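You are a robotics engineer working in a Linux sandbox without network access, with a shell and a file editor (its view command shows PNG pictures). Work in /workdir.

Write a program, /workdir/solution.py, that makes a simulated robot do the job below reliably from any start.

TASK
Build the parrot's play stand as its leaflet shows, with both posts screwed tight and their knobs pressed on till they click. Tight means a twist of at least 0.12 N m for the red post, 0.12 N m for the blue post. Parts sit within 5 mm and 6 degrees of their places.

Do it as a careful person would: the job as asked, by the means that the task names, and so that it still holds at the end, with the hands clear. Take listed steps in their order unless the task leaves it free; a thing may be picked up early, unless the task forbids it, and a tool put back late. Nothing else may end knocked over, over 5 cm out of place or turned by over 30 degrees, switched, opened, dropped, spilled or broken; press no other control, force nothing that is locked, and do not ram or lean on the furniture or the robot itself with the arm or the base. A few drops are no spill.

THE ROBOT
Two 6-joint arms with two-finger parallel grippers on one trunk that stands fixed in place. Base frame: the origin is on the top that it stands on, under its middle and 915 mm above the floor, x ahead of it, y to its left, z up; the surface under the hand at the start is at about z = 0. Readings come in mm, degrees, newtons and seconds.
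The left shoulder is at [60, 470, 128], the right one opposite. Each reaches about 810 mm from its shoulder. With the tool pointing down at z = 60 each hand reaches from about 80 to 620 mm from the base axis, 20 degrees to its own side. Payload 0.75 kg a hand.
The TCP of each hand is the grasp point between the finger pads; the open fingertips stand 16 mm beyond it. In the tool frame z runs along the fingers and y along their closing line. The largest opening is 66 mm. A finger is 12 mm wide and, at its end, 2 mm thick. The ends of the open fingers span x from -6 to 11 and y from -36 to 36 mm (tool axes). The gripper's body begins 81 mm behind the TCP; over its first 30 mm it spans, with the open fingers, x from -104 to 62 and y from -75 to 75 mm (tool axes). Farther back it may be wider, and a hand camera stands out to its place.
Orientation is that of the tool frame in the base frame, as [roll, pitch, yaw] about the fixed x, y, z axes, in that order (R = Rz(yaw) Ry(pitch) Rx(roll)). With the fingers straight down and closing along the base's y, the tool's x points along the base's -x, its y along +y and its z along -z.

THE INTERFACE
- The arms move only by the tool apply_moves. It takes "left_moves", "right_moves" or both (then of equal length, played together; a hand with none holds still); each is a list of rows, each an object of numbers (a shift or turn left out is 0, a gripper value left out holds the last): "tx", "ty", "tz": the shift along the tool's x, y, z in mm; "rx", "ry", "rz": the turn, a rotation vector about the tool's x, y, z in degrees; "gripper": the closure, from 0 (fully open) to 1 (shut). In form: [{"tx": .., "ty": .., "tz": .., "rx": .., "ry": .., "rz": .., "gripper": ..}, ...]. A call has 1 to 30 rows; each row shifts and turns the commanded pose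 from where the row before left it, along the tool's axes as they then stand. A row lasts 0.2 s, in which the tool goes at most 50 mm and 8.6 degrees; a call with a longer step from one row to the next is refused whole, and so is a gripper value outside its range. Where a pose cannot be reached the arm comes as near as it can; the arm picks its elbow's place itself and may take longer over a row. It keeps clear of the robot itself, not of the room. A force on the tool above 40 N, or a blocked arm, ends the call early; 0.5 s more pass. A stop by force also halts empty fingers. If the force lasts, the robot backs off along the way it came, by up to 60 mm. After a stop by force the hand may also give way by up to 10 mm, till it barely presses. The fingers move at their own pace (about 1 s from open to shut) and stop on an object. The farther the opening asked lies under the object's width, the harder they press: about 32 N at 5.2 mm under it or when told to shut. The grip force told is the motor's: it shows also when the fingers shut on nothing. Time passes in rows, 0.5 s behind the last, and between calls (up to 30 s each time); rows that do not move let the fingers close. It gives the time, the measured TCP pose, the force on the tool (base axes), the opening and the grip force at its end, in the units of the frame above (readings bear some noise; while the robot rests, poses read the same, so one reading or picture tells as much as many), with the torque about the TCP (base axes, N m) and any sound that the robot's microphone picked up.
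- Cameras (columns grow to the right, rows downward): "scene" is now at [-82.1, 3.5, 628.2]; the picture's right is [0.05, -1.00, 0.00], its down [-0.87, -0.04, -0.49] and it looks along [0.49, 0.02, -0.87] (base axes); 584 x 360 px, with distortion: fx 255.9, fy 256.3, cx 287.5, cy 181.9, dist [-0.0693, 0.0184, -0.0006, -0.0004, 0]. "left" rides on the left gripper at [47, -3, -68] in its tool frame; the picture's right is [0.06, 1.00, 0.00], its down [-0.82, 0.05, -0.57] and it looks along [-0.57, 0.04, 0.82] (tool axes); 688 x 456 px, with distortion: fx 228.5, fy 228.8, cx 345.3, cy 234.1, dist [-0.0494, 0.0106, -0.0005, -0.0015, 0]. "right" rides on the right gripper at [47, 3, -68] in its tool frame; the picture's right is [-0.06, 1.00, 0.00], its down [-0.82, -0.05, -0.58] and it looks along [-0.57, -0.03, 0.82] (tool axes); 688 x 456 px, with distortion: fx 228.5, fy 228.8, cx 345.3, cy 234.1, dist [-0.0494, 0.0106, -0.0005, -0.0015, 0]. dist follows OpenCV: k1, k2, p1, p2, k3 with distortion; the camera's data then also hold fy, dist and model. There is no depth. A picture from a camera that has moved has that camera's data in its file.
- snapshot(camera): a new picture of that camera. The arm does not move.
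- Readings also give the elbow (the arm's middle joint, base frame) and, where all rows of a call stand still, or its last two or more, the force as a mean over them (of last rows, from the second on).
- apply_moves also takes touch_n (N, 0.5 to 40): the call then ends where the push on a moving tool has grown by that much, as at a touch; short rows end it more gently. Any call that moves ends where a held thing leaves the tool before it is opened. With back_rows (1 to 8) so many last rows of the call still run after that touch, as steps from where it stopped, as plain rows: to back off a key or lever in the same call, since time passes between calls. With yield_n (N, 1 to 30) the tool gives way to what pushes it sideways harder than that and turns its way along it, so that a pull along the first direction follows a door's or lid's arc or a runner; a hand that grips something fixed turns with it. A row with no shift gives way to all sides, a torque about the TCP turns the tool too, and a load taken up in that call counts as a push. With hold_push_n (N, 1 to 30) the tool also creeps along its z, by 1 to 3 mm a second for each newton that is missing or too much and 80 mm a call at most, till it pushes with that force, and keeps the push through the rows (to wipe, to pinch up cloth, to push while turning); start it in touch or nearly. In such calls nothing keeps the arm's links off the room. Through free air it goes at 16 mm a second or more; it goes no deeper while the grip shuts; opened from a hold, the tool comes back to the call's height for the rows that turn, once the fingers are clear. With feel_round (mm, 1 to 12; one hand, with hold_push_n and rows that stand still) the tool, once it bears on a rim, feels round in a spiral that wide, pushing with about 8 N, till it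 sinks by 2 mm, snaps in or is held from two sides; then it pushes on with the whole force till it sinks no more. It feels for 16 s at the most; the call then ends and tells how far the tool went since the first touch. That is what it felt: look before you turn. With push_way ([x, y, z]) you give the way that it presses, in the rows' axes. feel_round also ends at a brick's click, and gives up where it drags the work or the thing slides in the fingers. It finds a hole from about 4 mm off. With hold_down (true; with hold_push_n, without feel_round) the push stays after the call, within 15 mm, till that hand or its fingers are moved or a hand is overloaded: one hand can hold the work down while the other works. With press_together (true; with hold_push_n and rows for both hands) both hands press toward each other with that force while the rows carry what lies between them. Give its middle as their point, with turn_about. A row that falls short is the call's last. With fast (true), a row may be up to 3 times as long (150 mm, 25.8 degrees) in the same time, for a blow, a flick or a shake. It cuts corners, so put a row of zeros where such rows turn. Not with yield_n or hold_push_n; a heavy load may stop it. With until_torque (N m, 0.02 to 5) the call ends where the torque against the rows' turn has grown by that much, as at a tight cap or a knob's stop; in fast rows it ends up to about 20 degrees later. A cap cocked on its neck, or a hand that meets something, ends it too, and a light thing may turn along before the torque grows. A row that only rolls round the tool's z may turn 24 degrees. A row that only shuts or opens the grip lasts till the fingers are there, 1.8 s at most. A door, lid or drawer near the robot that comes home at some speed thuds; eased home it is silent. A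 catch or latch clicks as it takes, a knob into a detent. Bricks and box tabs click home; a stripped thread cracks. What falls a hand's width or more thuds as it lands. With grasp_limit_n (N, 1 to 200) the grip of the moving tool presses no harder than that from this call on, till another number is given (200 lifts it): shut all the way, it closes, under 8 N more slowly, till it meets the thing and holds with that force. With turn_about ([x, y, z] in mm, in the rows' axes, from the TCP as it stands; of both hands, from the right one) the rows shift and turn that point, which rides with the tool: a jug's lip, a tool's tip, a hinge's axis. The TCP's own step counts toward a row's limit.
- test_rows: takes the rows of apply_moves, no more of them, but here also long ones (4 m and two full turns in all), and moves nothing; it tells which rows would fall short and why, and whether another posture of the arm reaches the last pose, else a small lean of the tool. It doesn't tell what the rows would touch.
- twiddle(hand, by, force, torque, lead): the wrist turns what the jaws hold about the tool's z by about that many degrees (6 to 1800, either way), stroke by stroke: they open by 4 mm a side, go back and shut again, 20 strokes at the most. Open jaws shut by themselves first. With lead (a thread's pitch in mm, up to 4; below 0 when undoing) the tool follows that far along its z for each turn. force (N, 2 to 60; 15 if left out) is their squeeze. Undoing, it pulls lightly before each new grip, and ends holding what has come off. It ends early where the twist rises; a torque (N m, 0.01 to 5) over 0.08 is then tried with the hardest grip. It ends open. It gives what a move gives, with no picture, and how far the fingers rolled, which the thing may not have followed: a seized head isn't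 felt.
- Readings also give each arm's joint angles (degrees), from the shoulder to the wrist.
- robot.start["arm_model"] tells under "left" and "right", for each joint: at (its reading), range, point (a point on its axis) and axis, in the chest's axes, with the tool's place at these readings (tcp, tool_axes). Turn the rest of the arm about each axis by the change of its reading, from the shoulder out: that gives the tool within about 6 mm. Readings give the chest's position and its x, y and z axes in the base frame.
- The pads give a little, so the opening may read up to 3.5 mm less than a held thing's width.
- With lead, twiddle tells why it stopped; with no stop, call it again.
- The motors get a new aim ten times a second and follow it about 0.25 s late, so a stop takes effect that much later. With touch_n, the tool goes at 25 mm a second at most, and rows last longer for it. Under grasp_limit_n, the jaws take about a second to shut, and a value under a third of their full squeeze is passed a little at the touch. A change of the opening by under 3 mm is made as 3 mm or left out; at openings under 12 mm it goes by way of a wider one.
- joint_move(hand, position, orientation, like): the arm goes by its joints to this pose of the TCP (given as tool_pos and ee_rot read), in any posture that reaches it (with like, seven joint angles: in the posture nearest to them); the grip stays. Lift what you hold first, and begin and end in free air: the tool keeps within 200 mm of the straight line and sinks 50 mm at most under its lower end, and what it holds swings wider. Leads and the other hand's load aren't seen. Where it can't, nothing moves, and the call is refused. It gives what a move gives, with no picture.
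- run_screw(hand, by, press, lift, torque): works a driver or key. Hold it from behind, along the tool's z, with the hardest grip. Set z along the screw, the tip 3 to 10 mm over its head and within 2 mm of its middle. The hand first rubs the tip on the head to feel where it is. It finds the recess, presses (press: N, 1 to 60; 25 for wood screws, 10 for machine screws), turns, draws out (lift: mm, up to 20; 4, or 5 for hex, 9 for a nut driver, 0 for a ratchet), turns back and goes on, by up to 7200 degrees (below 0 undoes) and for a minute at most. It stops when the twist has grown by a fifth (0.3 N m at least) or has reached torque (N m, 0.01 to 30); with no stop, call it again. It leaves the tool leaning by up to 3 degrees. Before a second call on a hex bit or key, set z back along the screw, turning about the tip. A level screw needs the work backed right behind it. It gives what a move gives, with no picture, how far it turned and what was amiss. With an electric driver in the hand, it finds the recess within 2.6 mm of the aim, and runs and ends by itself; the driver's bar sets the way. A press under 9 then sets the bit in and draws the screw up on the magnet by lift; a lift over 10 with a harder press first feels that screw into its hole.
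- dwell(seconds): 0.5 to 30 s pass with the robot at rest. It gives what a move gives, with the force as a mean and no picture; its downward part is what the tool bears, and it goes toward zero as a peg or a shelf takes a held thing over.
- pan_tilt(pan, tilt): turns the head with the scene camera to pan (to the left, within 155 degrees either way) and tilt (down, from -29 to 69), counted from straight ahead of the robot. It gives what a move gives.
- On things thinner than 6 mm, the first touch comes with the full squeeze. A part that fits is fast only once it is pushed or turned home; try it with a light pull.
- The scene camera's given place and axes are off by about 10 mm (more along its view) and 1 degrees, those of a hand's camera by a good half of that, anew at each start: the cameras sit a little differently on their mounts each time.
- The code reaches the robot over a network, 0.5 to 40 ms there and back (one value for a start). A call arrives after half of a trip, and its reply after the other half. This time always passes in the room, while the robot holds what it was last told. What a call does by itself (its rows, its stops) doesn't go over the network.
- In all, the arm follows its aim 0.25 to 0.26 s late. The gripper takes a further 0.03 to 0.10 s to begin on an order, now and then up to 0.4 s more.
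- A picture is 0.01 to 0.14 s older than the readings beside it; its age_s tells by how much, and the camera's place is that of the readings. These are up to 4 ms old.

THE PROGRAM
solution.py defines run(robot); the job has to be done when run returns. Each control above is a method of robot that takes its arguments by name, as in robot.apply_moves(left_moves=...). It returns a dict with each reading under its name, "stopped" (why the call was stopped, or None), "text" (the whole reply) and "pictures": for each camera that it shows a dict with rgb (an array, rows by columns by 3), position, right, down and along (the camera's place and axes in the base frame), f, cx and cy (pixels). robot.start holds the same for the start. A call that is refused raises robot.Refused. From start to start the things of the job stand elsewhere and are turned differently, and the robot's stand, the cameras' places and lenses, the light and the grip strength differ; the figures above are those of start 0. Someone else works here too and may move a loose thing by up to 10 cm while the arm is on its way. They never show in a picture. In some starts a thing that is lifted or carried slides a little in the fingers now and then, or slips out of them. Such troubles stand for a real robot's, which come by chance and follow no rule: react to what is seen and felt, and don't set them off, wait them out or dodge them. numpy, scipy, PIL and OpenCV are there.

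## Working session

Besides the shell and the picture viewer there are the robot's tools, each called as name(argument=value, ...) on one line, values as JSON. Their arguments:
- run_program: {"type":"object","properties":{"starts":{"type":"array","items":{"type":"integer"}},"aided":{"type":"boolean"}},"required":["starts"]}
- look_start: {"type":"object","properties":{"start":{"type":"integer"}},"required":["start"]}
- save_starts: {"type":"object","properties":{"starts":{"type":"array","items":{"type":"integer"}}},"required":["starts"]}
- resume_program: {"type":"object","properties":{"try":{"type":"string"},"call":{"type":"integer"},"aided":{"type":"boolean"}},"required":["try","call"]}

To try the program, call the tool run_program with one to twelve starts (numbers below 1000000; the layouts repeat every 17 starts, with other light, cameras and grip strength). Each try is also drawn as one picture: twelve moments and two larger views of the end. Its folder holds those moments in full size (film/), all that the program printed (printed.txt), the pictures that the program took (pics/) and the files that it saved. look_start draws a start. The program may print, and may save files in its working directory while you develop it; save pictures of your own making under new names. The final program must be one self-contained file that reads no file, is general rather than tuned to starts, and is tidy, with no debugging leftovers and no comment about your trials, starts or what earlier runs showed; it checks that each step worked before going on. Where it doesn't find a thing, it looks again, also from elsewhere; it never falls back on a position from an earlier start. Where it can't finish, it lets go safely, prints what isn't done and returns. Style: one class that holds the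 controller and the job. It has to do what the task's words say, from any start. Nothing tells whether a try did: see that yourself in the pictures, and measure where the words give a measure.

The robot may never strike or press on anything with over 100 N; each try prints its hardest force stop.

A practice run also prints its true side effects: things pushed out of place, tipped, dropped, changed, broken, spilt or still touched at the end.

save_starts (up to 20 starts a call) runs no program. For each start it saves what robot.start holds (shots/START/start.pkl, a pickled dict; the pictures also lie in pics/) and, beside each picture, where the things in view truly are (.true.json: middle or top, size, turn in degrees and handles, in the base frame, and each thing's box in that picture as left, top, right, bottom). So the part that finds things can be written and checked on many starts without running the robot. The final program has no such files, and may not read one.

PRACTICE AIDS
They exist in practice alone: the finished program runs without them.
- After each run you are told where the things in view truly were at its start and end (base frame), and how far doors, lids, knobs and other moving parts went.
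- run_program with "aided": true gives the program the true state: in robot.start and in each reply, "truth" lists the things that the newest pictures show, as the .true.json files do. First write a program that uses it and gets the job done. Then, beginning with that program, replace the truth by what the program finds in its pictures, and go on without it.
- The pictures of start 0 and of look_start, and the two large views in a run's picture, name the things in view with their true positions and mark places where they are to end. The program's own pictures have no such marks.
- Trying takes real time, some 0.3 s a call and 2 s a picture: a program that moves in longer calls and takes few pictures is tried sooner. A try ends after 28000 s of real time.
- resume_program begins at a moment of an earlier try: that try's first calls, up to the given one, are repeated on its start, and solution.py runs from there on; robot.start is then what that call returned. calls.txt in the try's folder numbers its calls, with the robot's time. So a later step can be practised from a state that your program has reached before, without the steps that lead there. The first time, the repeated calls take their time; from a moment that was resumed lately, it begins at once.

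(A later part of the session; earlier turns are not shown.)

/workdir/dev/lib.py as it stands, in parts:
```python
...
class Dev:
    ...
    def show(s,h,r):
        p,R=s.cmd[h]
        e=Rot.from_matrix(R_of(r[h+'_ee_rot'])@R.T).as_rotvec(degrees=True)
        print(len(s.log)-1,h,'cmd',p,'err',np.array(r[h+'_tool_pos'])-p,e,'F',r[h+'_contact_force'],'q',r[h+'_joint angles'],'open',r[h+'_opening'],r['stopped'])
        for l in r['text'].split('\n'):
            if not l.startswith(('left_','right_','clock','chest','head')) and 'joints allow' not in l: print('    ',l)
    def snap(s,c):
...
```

```bash
cd /workdir && sed -i "s/'clock','chest','head'))/'clock','chest','head','stops so far'))/" dev/hooks.py
grep -v "look\|want\|miss\|stops so far" runs/036_start4/out.txt | awk '$1>=123 && $1<=505' | cut -c1-100 | head -90
```

```text
 123   150 CHECKPOINT DONE red post real 214
 123   150 way blue post 1.3 left [-0.92  0.   55.07]
 134   167 gripped blue post 17.4 30.7
 136   168 in hand [ 0.56 -1.48 -0.12 -0.32  0.12  0.57]
 138   172 CHECKPOINT hover real 242
 141   176   aim [-3.29  3.38 -3.29  3.38  0.08 -0.06] 9.42 4.71
 147   179   aim [-0.57  0.04 -0.57  0.04  0.51  0.05] 4.57 0.57
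 151   181   aim [-0.44 -0.61 -0.44 -0.61  0.31  0.27] 4.76 0.75
 154   182   aim [-0.33 -0.78 -0.33 -0.78  0.32  0.19] 5.0 0.85
 158   184   aim [ 0.46 -0.42  0.46 -0.42  0.62  0.04] 3.78 0.62
 161   185   aim [-0.01 -0.25 -0.01 -0.25  0.9   0.09] 2.84 0.25
 168   188 rim 14.0 [-0.2  -0.28 -1.7   1.24  0.19  0.66]
 172   191   aim [-1.47  0.93 -1.47  0.93  0.48  0.04] 1.1 1.74
 178   195   aim [ 0.45  1.51  0.45  1.51  0.33 -0.8 ] 1.11 1.58
 183   197   aim [-0.34  0.04 -0.34  0.04 -0.45 -0.65] 2.93 0.34
 190   201 rim 14.0 [-0.44  0.22 -0.07 -0.56 -0.61 -0.59]
 194   204   aim [0.45 2.29 0.45 2.29 0.07 0.12] 4.62 2.33
 199   206   aim [ 0.39 -0.89  0.39 -0.89 -1.04  0.58] 6.03 0.97
 205   209   aim [-0.01 -0.46 -0.01 -0.46 -0.72  1.43] 2.53 0.46
 216   216   aim [-0.09  0.35 -0.09  0.35 -0.16  1.16] 3.17 0.36
 232   226 rim 14.0 [-0.54 -1.3   0.01 -0.17  1.27  0.92]
 236   229   aim [-1.74  0.26 -1.74  0.26  0.01  0.08] 3.52 1.75
 240   231   aim [-0.01  0.67 -0.01  0.67 -0.22 -0.31] 3.9 0.67
 244   233   aim [ 0.8   0.69  0.8   0.69 -0.19 -0.71] 3.74 1.06
 248   235   aim [ 0.42  1.07  0.42  1.07 -0.31 -0.65] 3.2 1.15
 252   236   aim [ 0.    0.39  0.    0.39 -0.71 -0.48] 4.06 0.39
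 260   241 rim 14.0 [-0.41  0.05 -0.21 -0.63 -0.12 -0.09]
 264   244   aim [-0.88  2.22 -0.88  2.22  0.01  0.02] 5.0 2.39
 270   247   aim [ 1.21 -1.35  1.21 -1.35 -0.6  -0.68] 4.21 1.81
 279   252   aim [ 0.76  0.1   0.76  0.1   0.11 -0.21] 4.59 0.77
 282   253   aim [ 0.81  0.27  0.81  0.27  0.17 -0.21] 4.61 0.86
 285   254   aim [-1.56 -0.71 -1.56 -0.71  0.1   0.22] 4.45 1.72
 290   257   aim [ 1.12 -0.13  1.12 -0.13  0.35 -1.32] 6.35 1.13
 302   264   aim [-0.74 -1.04 -0.74 -1.04  0.4  -0.93] 4.43 1.28
 306   266   aim [ 0.69  0.8   0.69  0.8   1.   -1.06] 2.93 1.06
 311   269   aim [-0.11 -0.75 -0.11 -0.75  0.4  -0.87] 3.81 0.75
 318   273 rim 14.0 [-1.01 -1.51  0.38  1.1  -0.13 -0.66]
 322   276   aim [-1.53  1.73 -1.53  1.73  0.2   0.21] 1.88 2.31
 327   278   aim [ 1.08  0.93  1.08  0.93 -0.62 -0.81] 3.38 1.42
 331   280   aim [ 1.39  1.34  1.39  1.34 -0.67 -0.27] 2.23 1.93
 335   282   aim [-1.14 -0.17 -1.14 -0.17 -1.2   0.15] 3.05 1.15
 340   284   aim [-0.2  -0.53 -0.2  -0.53 -1.56  0.26] 3.75 0.56
 344   286   aim [ 0.56 -0.01  0.56 -0.01 -1.57  0.41] 3.52 0.56
 349   289   aim [-0.02  0.47 -0.02  0.47 -1.01 -0.19] 2.26 0.47
 355   292 rim 14.0 [ 0.8   0.22 -0.29 -0.92 -0.24 -0.06]
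 359   295   aim [-3.16 -0.08 -3.16 -0.08  0.15  0.08] 3.94 3.16
 366   298   aim [ 0.35 -1.45  0.35 -1.45  0.16 -1.23] 4.09 1.49
 374   303   aim [-0.1  -0.07 -0.1  -0.07  0.84 -1.13] 4.01 0.12
 390   314 rim 14.0 [ 0.68 -0.51 -1.7   0.67 -0.42  0.24]
 394   317   aim [-2.45  2.29 -2.45  2.29  0.19 -0.2 ] 3.23 3.35
 401   320   aim [ 0.57  1.28  0.57  1.28 -0.68 -0.98] 2.83 1.4
 408   324   aim [ 2.02  0.14  2.02  0.14 -1.88 -0.47] 4.89 2.02
 412   326   aim [-0.45  0.34 -0.45  0.34 -1.72  0.96] 2.15 0.57
 416   328   aim [-0.03 -0.65 -0.03 -0.65 -2.24  0.51] 4.16 0.65
 420   330   aim [ 0.32  0.26  0.32  0.26 -1.66  0.55] 2.11 0.41
 426   333 rim 14.0 [ 0.43 -0.43 -0.56 -1.52  0.38  0.48]
 430   336   aim [-3.31  0.24 -3.31  0.24  0.09 -0.14] 5.21 3.32
 436   339   aim [-0.78 -0.83 -0.78 -0.83  0.12 -1.63] 5.13 1.14
 441   342   aim [-0.06 -0.57 -0.06 -0.57  0.44 -1.56] 3.53 0.57
 452   348   aim [ 0.54  0.4   0.54  0.4   1.21 -2.71] 4.43 0.67
 457   351   aim [ 0.36 -0.16  0.36 -0.16  0.28 -1.28] 6.79 0.39
 473   361 rim 14.0 [-0.35 -1.52 -0.44  0.51 -0.81 -0.29]
 477   364   aim [-2.37  2.2  -2.37  2.2   0.11  0.54] 2.53 3.24
 483   367   aim [ 0.52  1.46  0.52  1.46 -0.41 -0.72] 3.11 1.55
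 488   370   aim [-0.64  0.18 -0.64  0.18 -0.84 -0.36] 3.38 0.67
 492   371   aim [-0.07 -0.27 -0.07 -0.27 -1.28 -0.28] 4.39 0.27
 500   376 rim 14.0 [ 0.73  0.2  -0.4  -1.19 -0.14  0.18]
 504   379 TROUBLE the blue post does not go in
 504   379 CHECKPOINT trouble real 575
 505   379    TRUTH blue post [467. -96.  12.] 52.0 91
```

```bash
cd /workdir; ls; wc -l src/*.py; df -h . | tail -1
```

```text
dev
pics
runs
shots
solution.py
src
src_035
src_old
start0
  112 src/a_geometry.py
  174 src/b_shapes.py
  109 src/c_parts.py
  175 src/d_vision.py
  126 src/e_arm.py
  281 src/f_belief.py
  242 src/g_motion.py
   24 src/h_survey.py
  242 src/i_handling.py
  145 src/j_job.py
 1630 total
/dev/vda        252G  3.9G   78G   5% /
```

```bash
cd /workdir; cat src/i_handling.py
```

```text
    # ------------------------------------------------------------ handling

    def other(self, arm):
        return self.arms[HANDS[arm.hand == 'left']]

    def tool_for(self, arm, node, place):
        return place if node is arm.tool else place @ inverse(node.place)

    def miss(self, node, goal):
        """How far the tool, or the foot of a thing, lies to the side of a goal at the worst, and how far above it."""
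        half = node.form.half if hasattr(node, 'form') else np.full(3, 10.0)
        corners = lattice(BOTH, BOTH, [0]) * half
        shifts = apply(self.where(node), corners) - apply(goal, corners)
        return length(shifts[:, :2]).max(), shifts[:, 2].mean()

    def steer(self, arm, node, goal, within, tries=4):
        """Brings a node, the tool or what it holds, to the pose that goal() gives, with a look before each step."""
        for attempt in range(tries + 1):
            self.look(arm.hand)
            aside, above = self.miss(node, goal())
            tilt = length(gap(self.where(node), goal())[3:])
            self.report('  miss', gap(self.where(node), goal()), round(aside, 2))
            if aside < within and abs(above) < max(within, 1.5) and tilt < max(within, 1.5) or attempt == tries:
                return aside
            self.expect_free(self.glide(arm, self.tool_for(arm, node, goal()), 6.0))

    def choose(self, thing, start, end, rise, hands=HANDS):
        """The best way to take a thing at start and to lower it to end from so high: arm, hold, and turn at either end."""
        best, style = Record(cost=np.inf), STYLES[thing.kind]
        holds = style.turns @ style.holds[:, None]
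        taken = start @ holds
        for arm in map(self.arms.get, hands):
            costs, _ = self.rate(arm, np.stack([taken @ pose(-style.back * Z), taken, shifted(taken, 30 * Z)], 2), style.opening)
            usable = np.flatnonzero(costs.min(1) < np.inf)
            led = shifted(end, np.linspace(rise, 0, int(rise / 45) + 2)[:, None] * Z) @ holds[usable, :, None]
            more, _ = self.rate(arm, np.concatenate([led, led[:, :, -1:] @ pose(-style.back * Z)], 2), style.width + 12)
            for kind, row in zip(usable, more):
                cost = style.costs[kind] + costs[kind].min() + row.min()
                if cost < best.cost:
                    best = Record(cost=cost, arm=arm, hold=style.holds[kind], first=style.turns[costs[kind].argmin()],
                                  last=style.turns[row.argmin()])
        return best

    def reach(self, arm, tool):
        q = self.joints_to(arm, tool)
        if leeway(q - arm.errors[:6]) < -2.5:
            raise Trouble(f'the {arm.hand} arm cannot reach')
        self.travel(arm, q)

    def take(self, thing, way):
        """Picks a thing up."""
        arm, style = way.arm, STYLES[thing.kind]
        self.park(self.other(arm))
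        arm.closure = 1 - style.opening / OPEN

        def hold(back=0.0):
            return self.where(thing) @ way.first @ way.hold @ pose(-back * Z)

        self.reach(arm, hold(style.back))
        self.steer(arm, arm.tool, lambda: hold(style.back), 4.0, 2)
        if thing.share < 0.45:
            raise Trouble(f'the {thing.name} is not where it was')
        self.expect_free(self.glide(arm, hold(), 8.0))
        self.steer(arm, arm.tool, hold, 1.5, 2)
        self.grip(arm, 0, grasp_limit_n=style.squeeze)
        self.report('gripped', thing.name, arm.opening, self.reading[arm.hand + '_finger_force'])
        if not -5 < arm.opening - style.width < 3:
            raise Trouble(f'the fingers have missed the {thing.name}')
        self.put(thing, inverse(self.where(arm.tool)) @ self.where(thing) @ way.first, (1.5, 1.5, 1.5, 1.5, 1.5, 1.5), arm.tool)
        arm.held = thing
        self.expect_free(self.glide(arm, shifted(self.where(arm.tool), 30 * Z), 10.0))
        self.look(arm.hand)
        self.report('in hand', gap(inverse(way.hold), thing.place))

    def let_go(self, arm, opening, parent=None):
        thing, arm.held = arm.held, None
        if thing:
            place = self.where(thing) if parent is None else inverse(self.where(parent)) @ self.where(thing)
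            self.put(thing, place, (1.5, 1.5, 1.5, 1.5, 1.5, 1.5), parent)
        self.grip(arm, opening)

    def back_off(self, arm, distance):
        self.expect_free(self.glide(arm, self.where(arm.tool) @ pose(-distance * Z)))

    def look_both(self, arm):
        """Looks with a hand's camera, and with the other one if it is watching."""
        for hand in [arm.hand] + [self.other(arm).hand] * self.watching:
            self.look(hand)

    def after_contact(self, arm):
        self.loosen(self.base, (0.5, 0.5, 0, 0, 0, 0.2))
        self.allow_slip(arm, 0.7)
        self.look_both(arm)

    def landing(self, arm, goal):
        """How the held thing would lie to goal if the shoulder joint alone lowered it there.

        errors holds the sideways misses of its ends and its tilt, rates how each joint changes them; height is how
        far it still is above, and climbs how each joint changes that.
        """
        place, slopes = self.locate(arm.held)
        joints, ends = slopes[:, arm.at[:6]], STYLES[arm.held.kind].ends
        misses = apply(place, ends) - apply(goal, ends)
        shifts = np.array([joints[:3] + cross(joints[3:].T, end).T for end in apply(place, ends)])
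        errors, rates = np.r_[misses[:, :2].ravel(), gap(goal, place)[3:5]], np.vstack([*shifts[:, :2], joints[3:5]])
        height, climbs = misses[:, 2].mean(), shifts[:, 2].mean(0)
        return Record(errors=errors - rates[:, 1] * height / climbs[1], rates=rates - np.outer(rates[:, 1], climbs / climbs[1]),
                      height=height, lowest=misses[:, 2].min(), climbs=climbs)

    def aim_finely(self, arm, goal, within):
        """Moves as few joints as will do till the held thing, just above goal(), is bound to land on it."""
        weights = 1 / np.array([0.3, 0.3, 0.3, 0.3, 0.8, 0.8, 1.5])
        for attempt in range(9):
            now = self.landing(arm, goal())
            aside = length(now.errors[:4].reshape(2, 2)).max()
            self.report('  aim', now.errors, now.height, aside)
            if now.lowest < 1 or now.height > 10 or aside > 5:
                self.expect_free(self.glide(arm, self.tool_for(arm, arm.held, shifted(goal(), 5.5 * Z)), 5.0))
            elif aside < within * (1 + attempt / 12) and length(now.errors[4:]) < 2 or attempt == 8:
                break
            else:
                errors, rates = np.r_[now.errors, now.lowest - 4] * weights, np.vstack([now.rates, now.climbs]) * weights[:, None]
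                best = (np.inf, None)
                for bits in range(1, 64):
                    used = (bits >> np.arange(6) & 1) * 1.0
                    change = -np.linalg.solve((rates * used).T @ (rates * used) + 0.4 * np.eye(6), (rates * used).T @ errors)
                    cost = ((errors + rates @ change) ** 2).sum() + 0.4 * change @ change + ((rates * used * STEP_SCATTER) ** 2).sum()
                    if cost < best[0] and length(rates[:4] @ change) > 0.3 * length(errors[:4]):
                        best = (cost, change)
                if best[1] is None:
                    break
                q0 = arm.q
                self.creep(arm, best[1])
                self.report('     want', best[1], 'got', arm.q - q0)
            self.look_both(arm)
        return self.landing(arm, goal())

    def pass_rim(self, arm, seat, rim, within):
        """Lowers the held thing past a rim; seat(height) gives its pose that high over its seat."""
        for attempt in range(10):
            aside = 0.25 * np.sqrt(attempt) * turn(137 * attempt * Z) @ X
            now = self.aim_finely(arm, lambda: shifted(seat(rim), aside), within)
            self.creep(arm, -(now.height + 4.5) / now.climbs[1] * np.eye(6)[1])
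            self.after_contact(arm)
            self.report('rim', rim, gap(seat(rim), self.where(arm.held)))
            if self.landing(arm, seat(rim)).height < -2:
                return
            self.expect_free(self.glide(arm, shifted(self.where(arm.tool), 8 * Z), 4.0))
            self.expect_free(self.glide(arm, self.tool_for(arm, arm.held, seat(rim + 5)), 4.0))
            self.look_both(arm)
        raise Trouble(f'the {arm.held.name} does not go in')

    def fit(self, thing, goal):
        """Takes a part and lowers it to goal, a pose in the frame of the base."""
        style = STYLES[thing.kind]
        way = self.choose(thing, self.where(thing), self.where(self.base) @ goal, style.rims[0] + 10)
        if way.cost > 8:
            self.hand_over(thing, self.where(self.base) @ goal)
            way = self.choose(thing, self.where(thing), self.where(self.base) @ goal, style.rims[0] + 10)
        self.report('way', thing.name, way.cost, way.arm.hand, way.hold[:3, 3])
        self.way = way
        self.take(thing, way)
        self.bring(thing, goal, way)

    def bring(self, thing, goal, way):
        style, arm = STYLES[thing.kind], way.arm

        def seat(height):
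            return shifted(self.where(self.base) @ goal @ way.last, height * Z)

        self.reach(arm, self.tool_for(arm, thing, seat(style.rims[0] + 14)))
        self.allow_slip(arm, 1)
        self.look(arm.hand)
        self.checkpoint('hover')
        self.lower(thing, goal, way)

    def lower(self, thing, goal, way):
        style, arm = STYLES[thing.kind], way.arm

        def seat(height):
            return shifted(self.where(self.base) @ goal @ way.last, height * Z)

        self.watching = style.within[-1] < 1 and self.watch(self.other(arm), apply(seat(style.rims[-1] + 3), style.ends))
        self.look_both(arm)
        for rim, within in zip(style.rims, style.within):
            self.pass_rim(arm, seat, rim, within)
        for height in np.linspace(rim - 5, style.rest - 2, int(rim / 45) + 2)[1:]:
            self.expect_free(self.glide(arm, self.tool_for(arm, thing, seat(height)), 5.0, free=False))
            self.after_contact(arm)
            self.report('down', gap(seat(0), self.where(thing)))
        self.let_go(arm, min(style.width + 16, OPEN), self.base)
        self.back_off(arm, style.back)
        self.look_both(arm)
        self.watching = False
        self.report('left at', gap(seat(0), self.where(thing)))

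    def free_spots(self, thing):
        """Lists of poses at which a part could stand: on the base, and then on the bare table between the arms."""
        spots = self.where(self.base) @ pose(lattice([0], (-70, -30), [BASE_TOP + thing.form.rest]))
        others = [other for other in self.known() if other is not thing and other is not self.base]
        yield [spot for spot in spots if self.room(moved_spheres(spot, thing.form.beads), others).min() > 15]
        for arm in self.arms.values():
            self.park(arm)
        picture = self.look('scene')
        xs, ys = np.arange(20.0, 520, 4), np.arange(-260.0, 260, 4)
        pixels = pixels_of(picture, lattice(xs, ys, [0])).reshape(len(xs), len(ys), 2)
        light, strength = [cv2.medianBlur(sample(image, pixels), 5) for image in (picture.light, picture.strength)]
        bare = (light > np.percentile(light, 85) - 0.17) & (strength < 0.11) & in_view(picture, pixels)
        room = 4 * cv2.distanceTransform(np.pad(bare, 1).astype(np.uint8), cv2.DIST_L2, 5)[1:-1, 1:-1]
        self.bare = room
        spots = lattice(xs[::4], ys[::4], [thing.form.rest])[room[::4, ::4].ravel() > thing.form.half[:2].max() + 8]
        yield pose(spots[np.argsort(np.max([length(spots - shoulder) for shoulder in SHOULDERS.values()], 0))])[:40]

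    def hand_over(self, thing, seat):
        """Sets a part down at a spot from where it can be taken to its seat."""
        best = (np.inf, None, None)
        for spots in self.free_spots(thing):
            for spot in spots:
                onward = self.choose(thing, spot, seat, STYLES[thing.kind].rims[0] + 10)
                way = self.choose(thing, self.where(thing), spot, 30) if onward.cost < best[0] else onward
                if way.cost + onward.cost < best[0]:
                    best = (way.cost + onward.cost, way, spot)
            if best[1]:
                break
        _, way, spot = best
        if not way:
            raise Trouble(f'no hand can take the {thing.name} to its place')
        self.report('hand over', best[0], spot[:3, 3], way.arm.hand)
        self.take(thing, way)
        self.set_down(way.arm, spot @ way.last)

    def set_down(self, arm, spot):
        thing, style = arm.held, STYLES[arm.held.kind]
        self.reach(arm, self.tool_for(arm, thing, shifted(spot, 25 * Z)))
        self.steer(arm, thing, lambda: shifted(spot, 20 * Z), 4.0, 1)
        spot = pose(np.r_[self.where(thing)[:2, 3], spot[2, 3]], spot[:3, :3])
        self.expect_free(self.glide(arm, self.tool_for(arm, thing, shifted(spot, -2 * Z)), 4.0, free=False))
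        self.let_go(arm, min(style.width + 16, OPEN))
        self.put(thing, spot, (3, 3, 0.7, 0.3, 0.3, 3 * bool(thing.form.period)))
        self.back_off(arm, style.back)
        self.look(arm.hand)
```

```bash
cd /workdir; cat src/j_job.py; cat src/g_motion.py
```

```text
    # ------------------------------------------------------------ screwing

    def roll(self, arm, by, pace=23.0, **options):
        """Turns the last joint alone, and tells why it stopped early if it did."""
        count = int(abs(by) / pace) + 1
        arm.aim = arm.aim @ about(2, by)
        if self.note(self.robot.apply_moves(**{arm.hand + '_moves': [{'rz': by / count}] * count}, **options))['stopped']:
            self.guess_aim(arm)
        return self.reading['stopped']

    def twist(self, arm, post, by, pace, torque):
        """Grips the post from above and turns it; tells whether the twist rose by torque."""
        def grasp():
            foot = self.where(post)[:3, 3]
            tool = self.where(arm.tool)
            return pose(foot + (SCREW_HOLD[2, 3]) * Z, align(tool[:3, 2], -Z) @ tool[:3, :3])

        self.steer(arm, arm.tool, grasp, 1.2, 3)
        self.grip(arm, 0, grasp_limit_n=200)
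        if not -5 < arm.opening - STYLES['post'].width < 3:
            raise Trouble(f'the fingers have missed the {post.name}')
        before = arm.q[5]
        stopped = self.roll(arm, by, pace, until_torque=torque)
        self.report('twist', torque, arm.q[5] - before, self.reading[arm.hand + '_torque'][2], bool(stopped))
        self.grip(arm, 40)
        self.loosen(post, (0.1, 0.1, 1.5, 0.3, 0.3, 0))
        self.loosen(self.base, (0.7, 0.7, 0, 0, 0, 0.4))
        if stopped and 'torque' not in stopped:
            raise Trouble(stopped)
        return bool(stopped)

    def screw(self, post, seat):
        """Screws a post that stands in its hole down till it is tight."""
        self.put(post, shifted(seat, STYLES['post'].rest * Z), (0.3, 0.3, 2, 0.5, 0.5, 0), self.base)
        held = self.where(post) @ ANY_YAW @ SCREW_HOLD
        ways = np.array([[held @ pose(away), held] for away in (-70 * Z, 40 * X - 25 * Z, -40 * X - 25 * Z)]).swapaxes(1, 2).reshape(-1, 2, 4, 4)
        costs = {hand: self.rate(arm, ways, 40)[0] for hand, arm in self.arms.items()}
        arm = self.arms[min(HANDS, key=lambda hand: costs[hand].min())]
        entry = inverse(self.where(post)) @ ways[costs[arm.hand].argmin()]
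        self.report('screw', arm.hand, {h: c.min() for h, c in costs.items()}, entry[0][:3, 3])
        self.park(self.other(arm))
        arm.closure = 1 - 40 / OPEN
        self.reach(arm, self.where(post) @ entry[0])
        self.steer(arm, arm.tool, lambda: self.where(post) @ entry[0], 4.0, 2)
        self.expect_free(self.glide(arm, self.where(post) @ entry[1], 8.0))
        for stroke in range(8):
            self.expect_free(self.roll(arm, -150 - arm.q[5]))
            if self.twist(arm, post, 300, 23 if gap(seat, post.place)[2] > 2.3 else 8, 0.1):
                self.expect_free(self.roll(arm, np.clip(arm.q[5], -150, 90) - arm.q[5] - 1))
                if self.twist(arm, post, 28, 4, 0.17) or self.twist(arm, post, 22, 4, 0.13):
                    break
            self.report('height', gap(seat, post.place))
        self.look(arm.hand)
        self.report('height', gap(seat, post.place))
        self.expect_free(self.roll(arm, wrap(self.joints_to(arm, self.where(post) @ entry[1])[5] - self.posture(arm)[5], 720)))
        self.expect_free(self.glide(arm, self.where(post) @ entry[0]))

    # ------------------------------------------------------------ pressing

    def bear(self, arm, force):
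        """Makes the tool push down with about that force, by commanding each joint as far as it will trail."""
        tool, points, axes = links(arm.hand, arm.q)
        load = burdens(arm.hand, arm.q)
        extra = (cross(apply(tool, 16 * Z) - points, -force / 1000 * Z) * axes).sum(1)
        lead = np.clip(extra / 0.5, -1, 1)
        aim = arm.q + (arm.trail * np.c_[load - extra, lead, lead * np.abs(load - extra)]).sum(1)
        return self.command(arm, list(between(arm.aim, links(arm.hand, aim)[0], 3)) + [links(arm.hand, aim)[0]] * 2)

    def press(self, knob, seat):
        """Presses a knob that stands on its pin down with the fingertips, till it clicks."""
        tools = np.array([hold_at(27 * Z, lean, depth=16) @ pose(-min(lean / 2.5, 4) * X) for lean in (0, 10, 20, 30)])
        tools = (ANY_YAW @ tools[:, None]).reshape(-1, 4, 4)
        ways = np.stack([shifted(self.where(knob) @ tools, height * Z) for height in (25, 4)], 1)
        costs = {hand: self.rate(arm, ways, 8)[0] + angle_between(tools[:, :3, 2], -Z) / 12 for hand, arm in self.arms.items()}
        arm = self.arms[min(HANDS, key=lambda hand: costs[hand].min())]
        tool = tools[costs[arm.hand].argmin()]
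        self.report('press', arm.hand, {h: c.min() for h, c in costs.items()}, angle_between(tool[:3, 2], -Z))

        def over(height):
            return shifted(pose(self.where(knob)[:3, 3], self.where(self.base)[:3, :3] @ axes) @ tool, height * Z)

        axes = self.where(self.base)[:3, :3].T @ self.where(knob)[:3, :3]
        self.park(self.other(arm))
        self.grip(arm, 8)
        self.reach(arm, over(25))
        self.steer(arm, arm.tool, lambda: over(25), 4.0, 1)
        self.expect_free(self.glide(arm, over(6), 5.0))
        self.steer(arm, arm.tool, lambda: over(5), 1.5, 3)
        self.expect_free(self.glide(arm, over(-3), 3.0, free=False))
        for force in (10, 17, 24, 30, 36):
            stopped = self.bear(arm, force)
            self.report('bear', force, self.reading[arm.hand + '_contact_force'], gap(over(0), self.where(arm.tool)), stopped)
            if 'snap' in self.reading['text'] or stopped:
                break
        self.expect_free(self.glide(arm, over(25), 5.0, free=False))
        self.loosen(knob, (0.5, 0.5, 5, 0, 0, 0))
        self.look(arm.hand)
        self.report('knob at', gap(seat, knob.place))

    # ------------------------------------------------------------ the job

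    def refind(self, thing):
        last = self.where(thing)[:2, 3]
        arm = self.arms[HANDS[int(last[1] < 0)]]
        self.park(self.other(arm))
        picture = self.view(arm, np.r_[last, 0], 370)
        thing.place = None
        self.look(arm.hand, picture)
        if not self.find(arm.hand, picture, thing, np.clip(last + np.array([[-170], [170]]), *WORK_AREA), slack=4):
            raise Trouble(f'the {thing.name} is lost')

    def recover(self, thing):
        self.watching = False
        for arm in self.arms.values():
            if arm.held:
                self.let_go(arm, OPEN)
        self.refind(thing)

    def build(self):
        self.survey()
        self.checkpoint('survey')
        for name, seat in seats().items():
            thing = self.things[name]
            for attempt in range(2):
                try:
                    if attempt:
                        self.recover(thing)
                    self.fit(thing, seat)
                    if thing.kind == 'post':
                        self.screw(thing, seat)
                    if thing.kind == 'knob':
                        self.press(thing, seat)
                    self.checkpoint('DONE ' + name)
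                    break
                except Trouble as trouble:
                    self.report('TROUBLE', trouble)
                    self.checkpoint('trouble')
            else:
                for arm in self.arms.values():
                    if arm.held:
                        self.let_go(arm, OPEN)
        for arm in self.arms.values():
            self.park(arm)
        self.look('scene')

    # ------------------------------------------------------------ room
    # Joint angles in plans are the true ones; as_told() turns them into readings.

    def posture(self, arm):
        return arm.q + arm.errors[:6] + arm.errors[6:] * burdens(arm.hand, arm.q)

    def as_told(self, arm, q):
        return q - arm.errors[:6] - arm.errors[6:] * burdens(arm.hand, q - arm.errors[:6])

    def footing(self, arm):
        return arm.tool.parent.place @ pose(-SHOULDERS[arm.hand])

    def joints_to(self, arm, tools, near=np.zeros(6)):
        return joints_for(arm.hand, inverse(self.footing(arm)) @ tools @ inverse(arm.tool.place), near)

    def arm_spheres(self, arm, q=None, opening=None):
        spheres = arm_spheres(arm.hand, self.posture(arm) if q is None else q, arm.opening if opening is None else opening)
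        spheres[..., :3] = apply(self.footing(arm), spheres[..., :3])
        return spheres

    def room(self, spheres, things):
        """The distance of each sphere from the things and the surroundings, as far as it matters."""
        least = np.minimum(spheres[..., 2] - spheres[..., 3], 35.0)
        for form, place in [(thing.form, self.where(thing)) for thing in things] + [(form, np.eye(4)) for form in SURROUNDINGS]:
            points = apply(inverse(place), spheres[..., :3])
            near = (np.abs(points - form.middle) < form.half + spheres[..., 3:] + 35).all(-1)
            if near.any():
                distances = np.min([distance_to(solid, points[near]) for solid in form.solids], 0)
                least[near] = np.minimum(least[near], distances - spheres[near][:, 3])
        return least

    def clearances(self, arm, q, opening=None, with_load=True, with_other=True):
        """How far each sphere of the arm, and of what it holds, keeps from everything else at these postures."""
        spheres = self.arm_spheres(arm, q, opening)
        floors = np.zeros(spheres.shape[-2])
        floors[FINGERS:] = TRAY_RIM
        floors[:-LIMBS] += TALLEST_PART * self.surveying
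        if arm.held and with_load:
            tools = self.footing(arm) @ links(arm.hand, q)[0]
            spheres = np.concatenate([spheres, moved_spheres(tools @ arm.held.place, arm.held.form.beads)], -2)
            floors = np.r_[floors, np.full(len(arm.held.form.beads), TRAY_FLOOR)]
        least = np.minimum(self.room(spheres, [thing for thing in self.known() if thing is not arm.held]),
                           spheres[..., 2] - spheres[..., 3] - floors)
        return np.minimum(least, sphere_gaps(spheres, self.other_arms(arm.hand))) if with_other else least

    def rate(self, arm, tools, opening, with_other=False):
        """Costs and joint angles for a stack of ways, each a list of tool poses; the cost is infinite where one fails."""
        q = self.joints_to(arm, tools)
        spare = leeway(q - arm.errors[:6]).min(-1)
        fine = (spare > 0) & (np.abs(q[..., 4]).min(-1) > 10) & (np.abs(np.diff(q, axis=-2, prepend=q[..., :1, :])).max((-1, -2)) < 45)
        costs = np.full(fine.shape, np.inf)
        if fine.any():
            clear = np.concatenate([self.clearances(arm, some, opening, False, with_other).min(-2)
                                    for some in np.array_split(q[fine], fine.sum() // 100 + 1)])
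            groups = np.stack([group.min(-1) for group in np.split(clear, [TIPS, FINGERS], -1)], -1)
            costs[fine] = np.where((groups > [-1.5, 0, 2]).all(-1), 0, np.inf) + (
                3 * (np.maximum(1 - groups / [4, 9, 20], 0) ** 2).sum(-1) + np.maximum(12 - spare[fine], 0) / 8
                + np.maximum(np.abs(q[fine][:, 0, 3]) - 20, 0) / 60 + np.abs(q[fine][:, 0, 5]) / 400
                + np.maximum(30 - np.abs(q[fine][:, 0, 4]), 0) / 20)
        return costs, q

    def plan(self, arm, goal, margin=30.0):
        """A chain of postures that leads the arm to the goal with room to spare, or None."""
        start = self.posture(arm)
        ends = np.array([start, goal])
        at_ends = self.clearances(arm, ends).min(-1)

        def free(a, b):
            q = np.linspace(a, b, int(np.abs((b - a) * LEVERS).sum() / 25) + 2)
            away = np.abs((q[:, None] - ends) * LEVERS).sum(-1)
            return (self.clearances(arm, q).min(-1) >= np.minimum((at_ends - 0.5 + 0.1 * away).min(1), margin)).all()

        if free(start, goal):
            return [start, goal]
        chance = np.random.default_rng(0)
        for boldness in (0.3, 0.6, 1.2):
            vias = []
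            for end, other in (ends, ends[::-1]):
                tool = links(arm.hand, end)[0]
                raised = joints_for(arm.hand, np.array([shifted(tool, (Z - back * tool[:3, 2]) * rise / (1 + back))
                                                        for back in (0, 3) for rise in (30, 70, 120, 180)]), end)
                drawn = end + chance.normal(size=(24, 6)) * [15, 15, 25, 15, 40, 40] * boldness + [0, -35 * boldness, 0, 0, 0, 0]
                drawn += (other - end) * chance.uniform(0, 0.4, (24, 1))
                vias.append([end] + [via for via in np.vstack([raised, drawn]) if leeway(via - arm.errors[:6]) > 0 and free(end, via)])
            chains = sorted(([start, a, b, goal] for a in vias[0] for b in vias[1]),
                            key=lambda chain: length(np.diff(chain, axis=0) * LEVERS).sum())
            for chain in chains[:40] + chains[40::6]:
                if free(chain[1], chain[2]):
                    return chain
        return None

    # ------------------------------------------------------------ moving

    def rows_to(self, arm, aims):
        """The rows that take the commanded pose through the aims."""
        rows = []
        for aim in aims:
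            step = gap(arm.aim, aim)
            for part in between(arm.aim, aim, int(max(length(step[:3]) / 49, length(step[3:]) / 8.5)) + 1):
                step = gap(np.eye(4), inverse(arm.aim) @ part)
                rows.append(dict(zip(('tx', 'ty', 'tz', 'rx', 'ry', 'rz'), step.tolist()), gripper=arm.closure))
                arm.aim = part
        return rows

    def command(self, arm, aims, **options):
        """Moves the commanded pose through the aims, and tells why the robot stopped early if it did."""
        for first in range(0, len(aims), 24):
            rows = self.rows_to(arm, aims[first:first + 24])
            for some in (rows[:30], rows[30:]):
                if some and self.note(self.robot.apply_moves(**{arm.hand + '_moves': some}, **options))['stopped']:
                    self.guess_aim(arm)
                    return self.reading['stopped']
        return None

    def guess_aim(self, arm):
        """After a stop, or a skill of the robot's own, the commanded pose is only roughly known."""
        arm.aim, arm.aim_known = links(arm.hand, self.ahead(arm, arm.q)[0])[0], False

    def reset_aim(self, arm):
        """Tells the arm outright to stay where it is, so that rows count from a known pose again."""
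        self.guess_aim(arm)
        try:
            self.note(self.robot.joint_move(hand=arm.hand, position=arm.aim[:3, 3].tolist(),
                                            orientation=Rotation.from_matrix(arm.aim[:3, :3]).as_euler('xyz', degrees=True).tolist(),
                                            like=list(self.reading[arm.hand + '_joint angles'])))
            arm.aim_known = True
        except self.robot.Refused as refusal:
            self.report('refused', refusal)

    def ahead(self, arm, told, lead=np.zeros(6)):
        """The command that brings the joints to these angles, and the terms of which their trail is made up.

        lead is 1 or -1 for a joint that is moving, and 0 for one that is to stay.
        """
        load = burdens(arm.hand, told)
        terms = np.c_[load, lead, lead * np.abs(load)]
        return told + (arm.trail * terms).sum(1), terms

    def track(self, arm, postures, free=True, **options):
        """Leads the arm through the postures; in free air, it learns from where it ends how its joints trail."""
        aims, before, lead = [], arm.q, np.zeros(6)
        for q in postures:
            told = self.as_told(arm, q)
            lead = np.clip(lead + (told - before) / 0.12, -1, 1)
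            aim, terms = self.ahead(arm, told, lead)
            aims.append(aim)
            before = told
        arm.lead = lead
        stopped = self.command(arm, links(arm.hand, np.array(aims))[0], **options)
        if free and arm.aim_known and abs(told[4]) > 15:
            linked = (arm.trail_covariance @ terms[..., None])[..., 0]
            gains = linked / ((linked * terms).sum(1) + (0.18 + 0.6 * (1 - np.abs(lead))) ** 2)[:, None]
            arm.trail += gains * np.clip(told - arm.q, -0.6, 0.6)[:, None]
            arm.trail_covariance += (0.03 * TRAIL_SPREAD[:, None]) ** 2 * np.eye(3) - gains[:, :, None] * linked[:, None]
        return stopped

    def travel(self, arm, goal):
        """Takes the arm to a posture by a clear way."""
        if not arm.aim_known:
            self.reset_aim(arm)
        chain = self.plan(arm, goal) or self.plan(arm, goal, 12.0)
        if not chain:
            raise Trouble(f'the {arm.hand} arm finds no clear way')
        dense = np.vstack([np.linspace(a, b, 20, endpoint=False) for a, b in zip(chain, chain[1:])] + [goal])
        tools = links(arm.hand, dense)[0]
        steps = np.max([length(np.diff(tools[:, :3, 3], axis=0)) / 42, length(turn_of(inverse(tools[:-1]) @ tools[1:])) / 7.5,
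                        np.abs(np.diff(dense, axis=0)).max(1) / 8], 0)
        clock = np.r_[0, np.cumsum(steps + 1e-9)]
        count = int(clock[-1]) + 1
        times = np.interp(np.arange(1, count + 4), [0, 1, count + 0.01, count + 2], [0, min(0.5, clock[-1] / 3), max(clock[-1] - 0.7, clock[-1] * 2 / 3), clock[-1]])
        self.expect_free(self.track(arm, np.array([np.interp(times, clock, joint) for joint in dense.T]).T))

    def expect_free(self, stopped):
        if stopped:
            raise Trouble(stopped)

    def glide(self, arm, tool, pace=15.0, **options):
        """Moves the tool along a straight line, by pace a row."""
        here = self.where(arm.tool)
        step = gap(here, tool)
        count = int(max(length(step[:3]), 4 * length(step[3:])) / pace) + 1
        q = self.joints_to(arm, between(here, tool, count), self.posture(arm))
        if leeway(q - arm.errors[:6]).min() < -2.5:
            raise Trouble(f'the {arm.hand} arm cannot reach')
        return self.track(arm, np.vstack([q, q[-1]]), **options)

    def creep(self, arm, change):
        """Turns some joints a little and leaves the others stuck, in calls so short that the aim hardly scatters."""
        lead = np.sign(change)
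        aim = joints_for(arm.hand, arm.aim, arm.q)
        goal = np.where((lead == 0) | (lead == arm.lead), aim + change, self.ahead(arm, arm.q + change, lead)[0])
        arm.lead = np.where(lead == 0, arm.lead, lead)
        step = gap(arm.aim, links(arm.hand, goal)[0])
        for q in np.linspace(aim, goal, int((length(step[:3]) + 3 * length(step[3:])) / 2.2) + 2)[1:]:
            self.expect_free(self.command(arm, [links(arm.hand, q)[0]]))

    def grip(self, arm, opening, **options):
        arm.closure = float(np.clip(1 - opening / OPEN, 0, 1))
        self.command(arm, [arm.aim], **options)

    def park(self, arm):
        rest = np.array([8 * np.sign(SHOULDERS[arm.hand][1]), -32, 100, 0, 92, 0])
        if np.abs(self.posture(arm) - rest).max() > 5:
            self.travel(arm, rest)

    def take_post(self, arm, tools, costs):
        """Takes a hand to the cheapest of the poses that it can get to, and tells whether there was one."""
        more, q = self.rate(arm, tools[:, None], arm.opening, with_other=True)
        costs = np.nan_to_num(costs + more + np.abs(q[:, 0, 5]) / 200, nan=np.inf)
        for k in [k for k in np.argsort(costs)[:60] if costs[k] < np.inf and self.clearances(arm, q[k]).min() > 14][:6]:
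            if self.plan(arm, q[k, 0]):
                self.travel(arm, q[k, 0])
                return True
        return False

    def view(self, arm, point, distance=350.0, way=Z):
        """Points a hand's camera at a point from about the given way, and takes a picture."""
        eye = arm.camera.place[:3, 3]
        tools = (pose(point) @ ANY_YAW[:, None] @ about(1, np.array([0, -15, -30.0])) @ DOWN
                 @ pose(-eye - distance * unit([-0.27, 0, 1]))).reshape(-1, 4, 4)
        if self.take_post(arm, tools, angle_between(apply(tools, eye[None])[:, 0] - point, way) / 15):
            return self.take_picture(arm.hand)
        return None

    def watch(self, arm, points):
        """Posts a hand's camera where it best adds to what the other hand's camera sees of the points."""
        def sharpness(cameras, spheres):
            sights = apply(inverse(cameras), points)
            seen = (np.abs(sights[..., :2]) < sights[..., 2:] * [1.2, 0.85]).all(-1) & np.array(
                [~behind_spheres(spheres, camera[:3, 3], points) for camera in cameras])
            ways = unit(points - cameras[:, None, :3, 3])[..., :2]
            return (np.eye(2) - 0.95 * ways[..., None] * ways[..., None, :]) * (seen / length(sights) ** 2)[..., None, None]

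        worker, eye = self.other(arm), arm.camera.place[:3, 3]
        spheres = np.vstack([moved_spheres(self.where(thing), thing.form.beads) for thing in self.known() if thing is not self.base])
        spheres = spheres[sphere_gaps(spheres, np.c_[points, np.zeros(len(points))]) > 25]
        tools = (pose(points.mean(0)) @ ANY_YAW[:, None, None] @ about(1, np.array([-38, -25, -10.0]))[:, None] @ DOWN
                 @ pose(-eye - np.outer((130, 170, 230, 320), unit([-0.57, 0, 1])))).reshape(-1, 4, 4)
        both = (sharpness(self.where(worker.camera)[None], spheres) + np.eye(2) / 900 ** 2
                + sharpness(tools @ arm.camera.place, np.vstack([spheres, self.arm_spheres(worker)])))
        return self.take_post(arm, tools, np.linalg.eigvalsh(both).min((1, 2)) ** -0.5 / 25)
```

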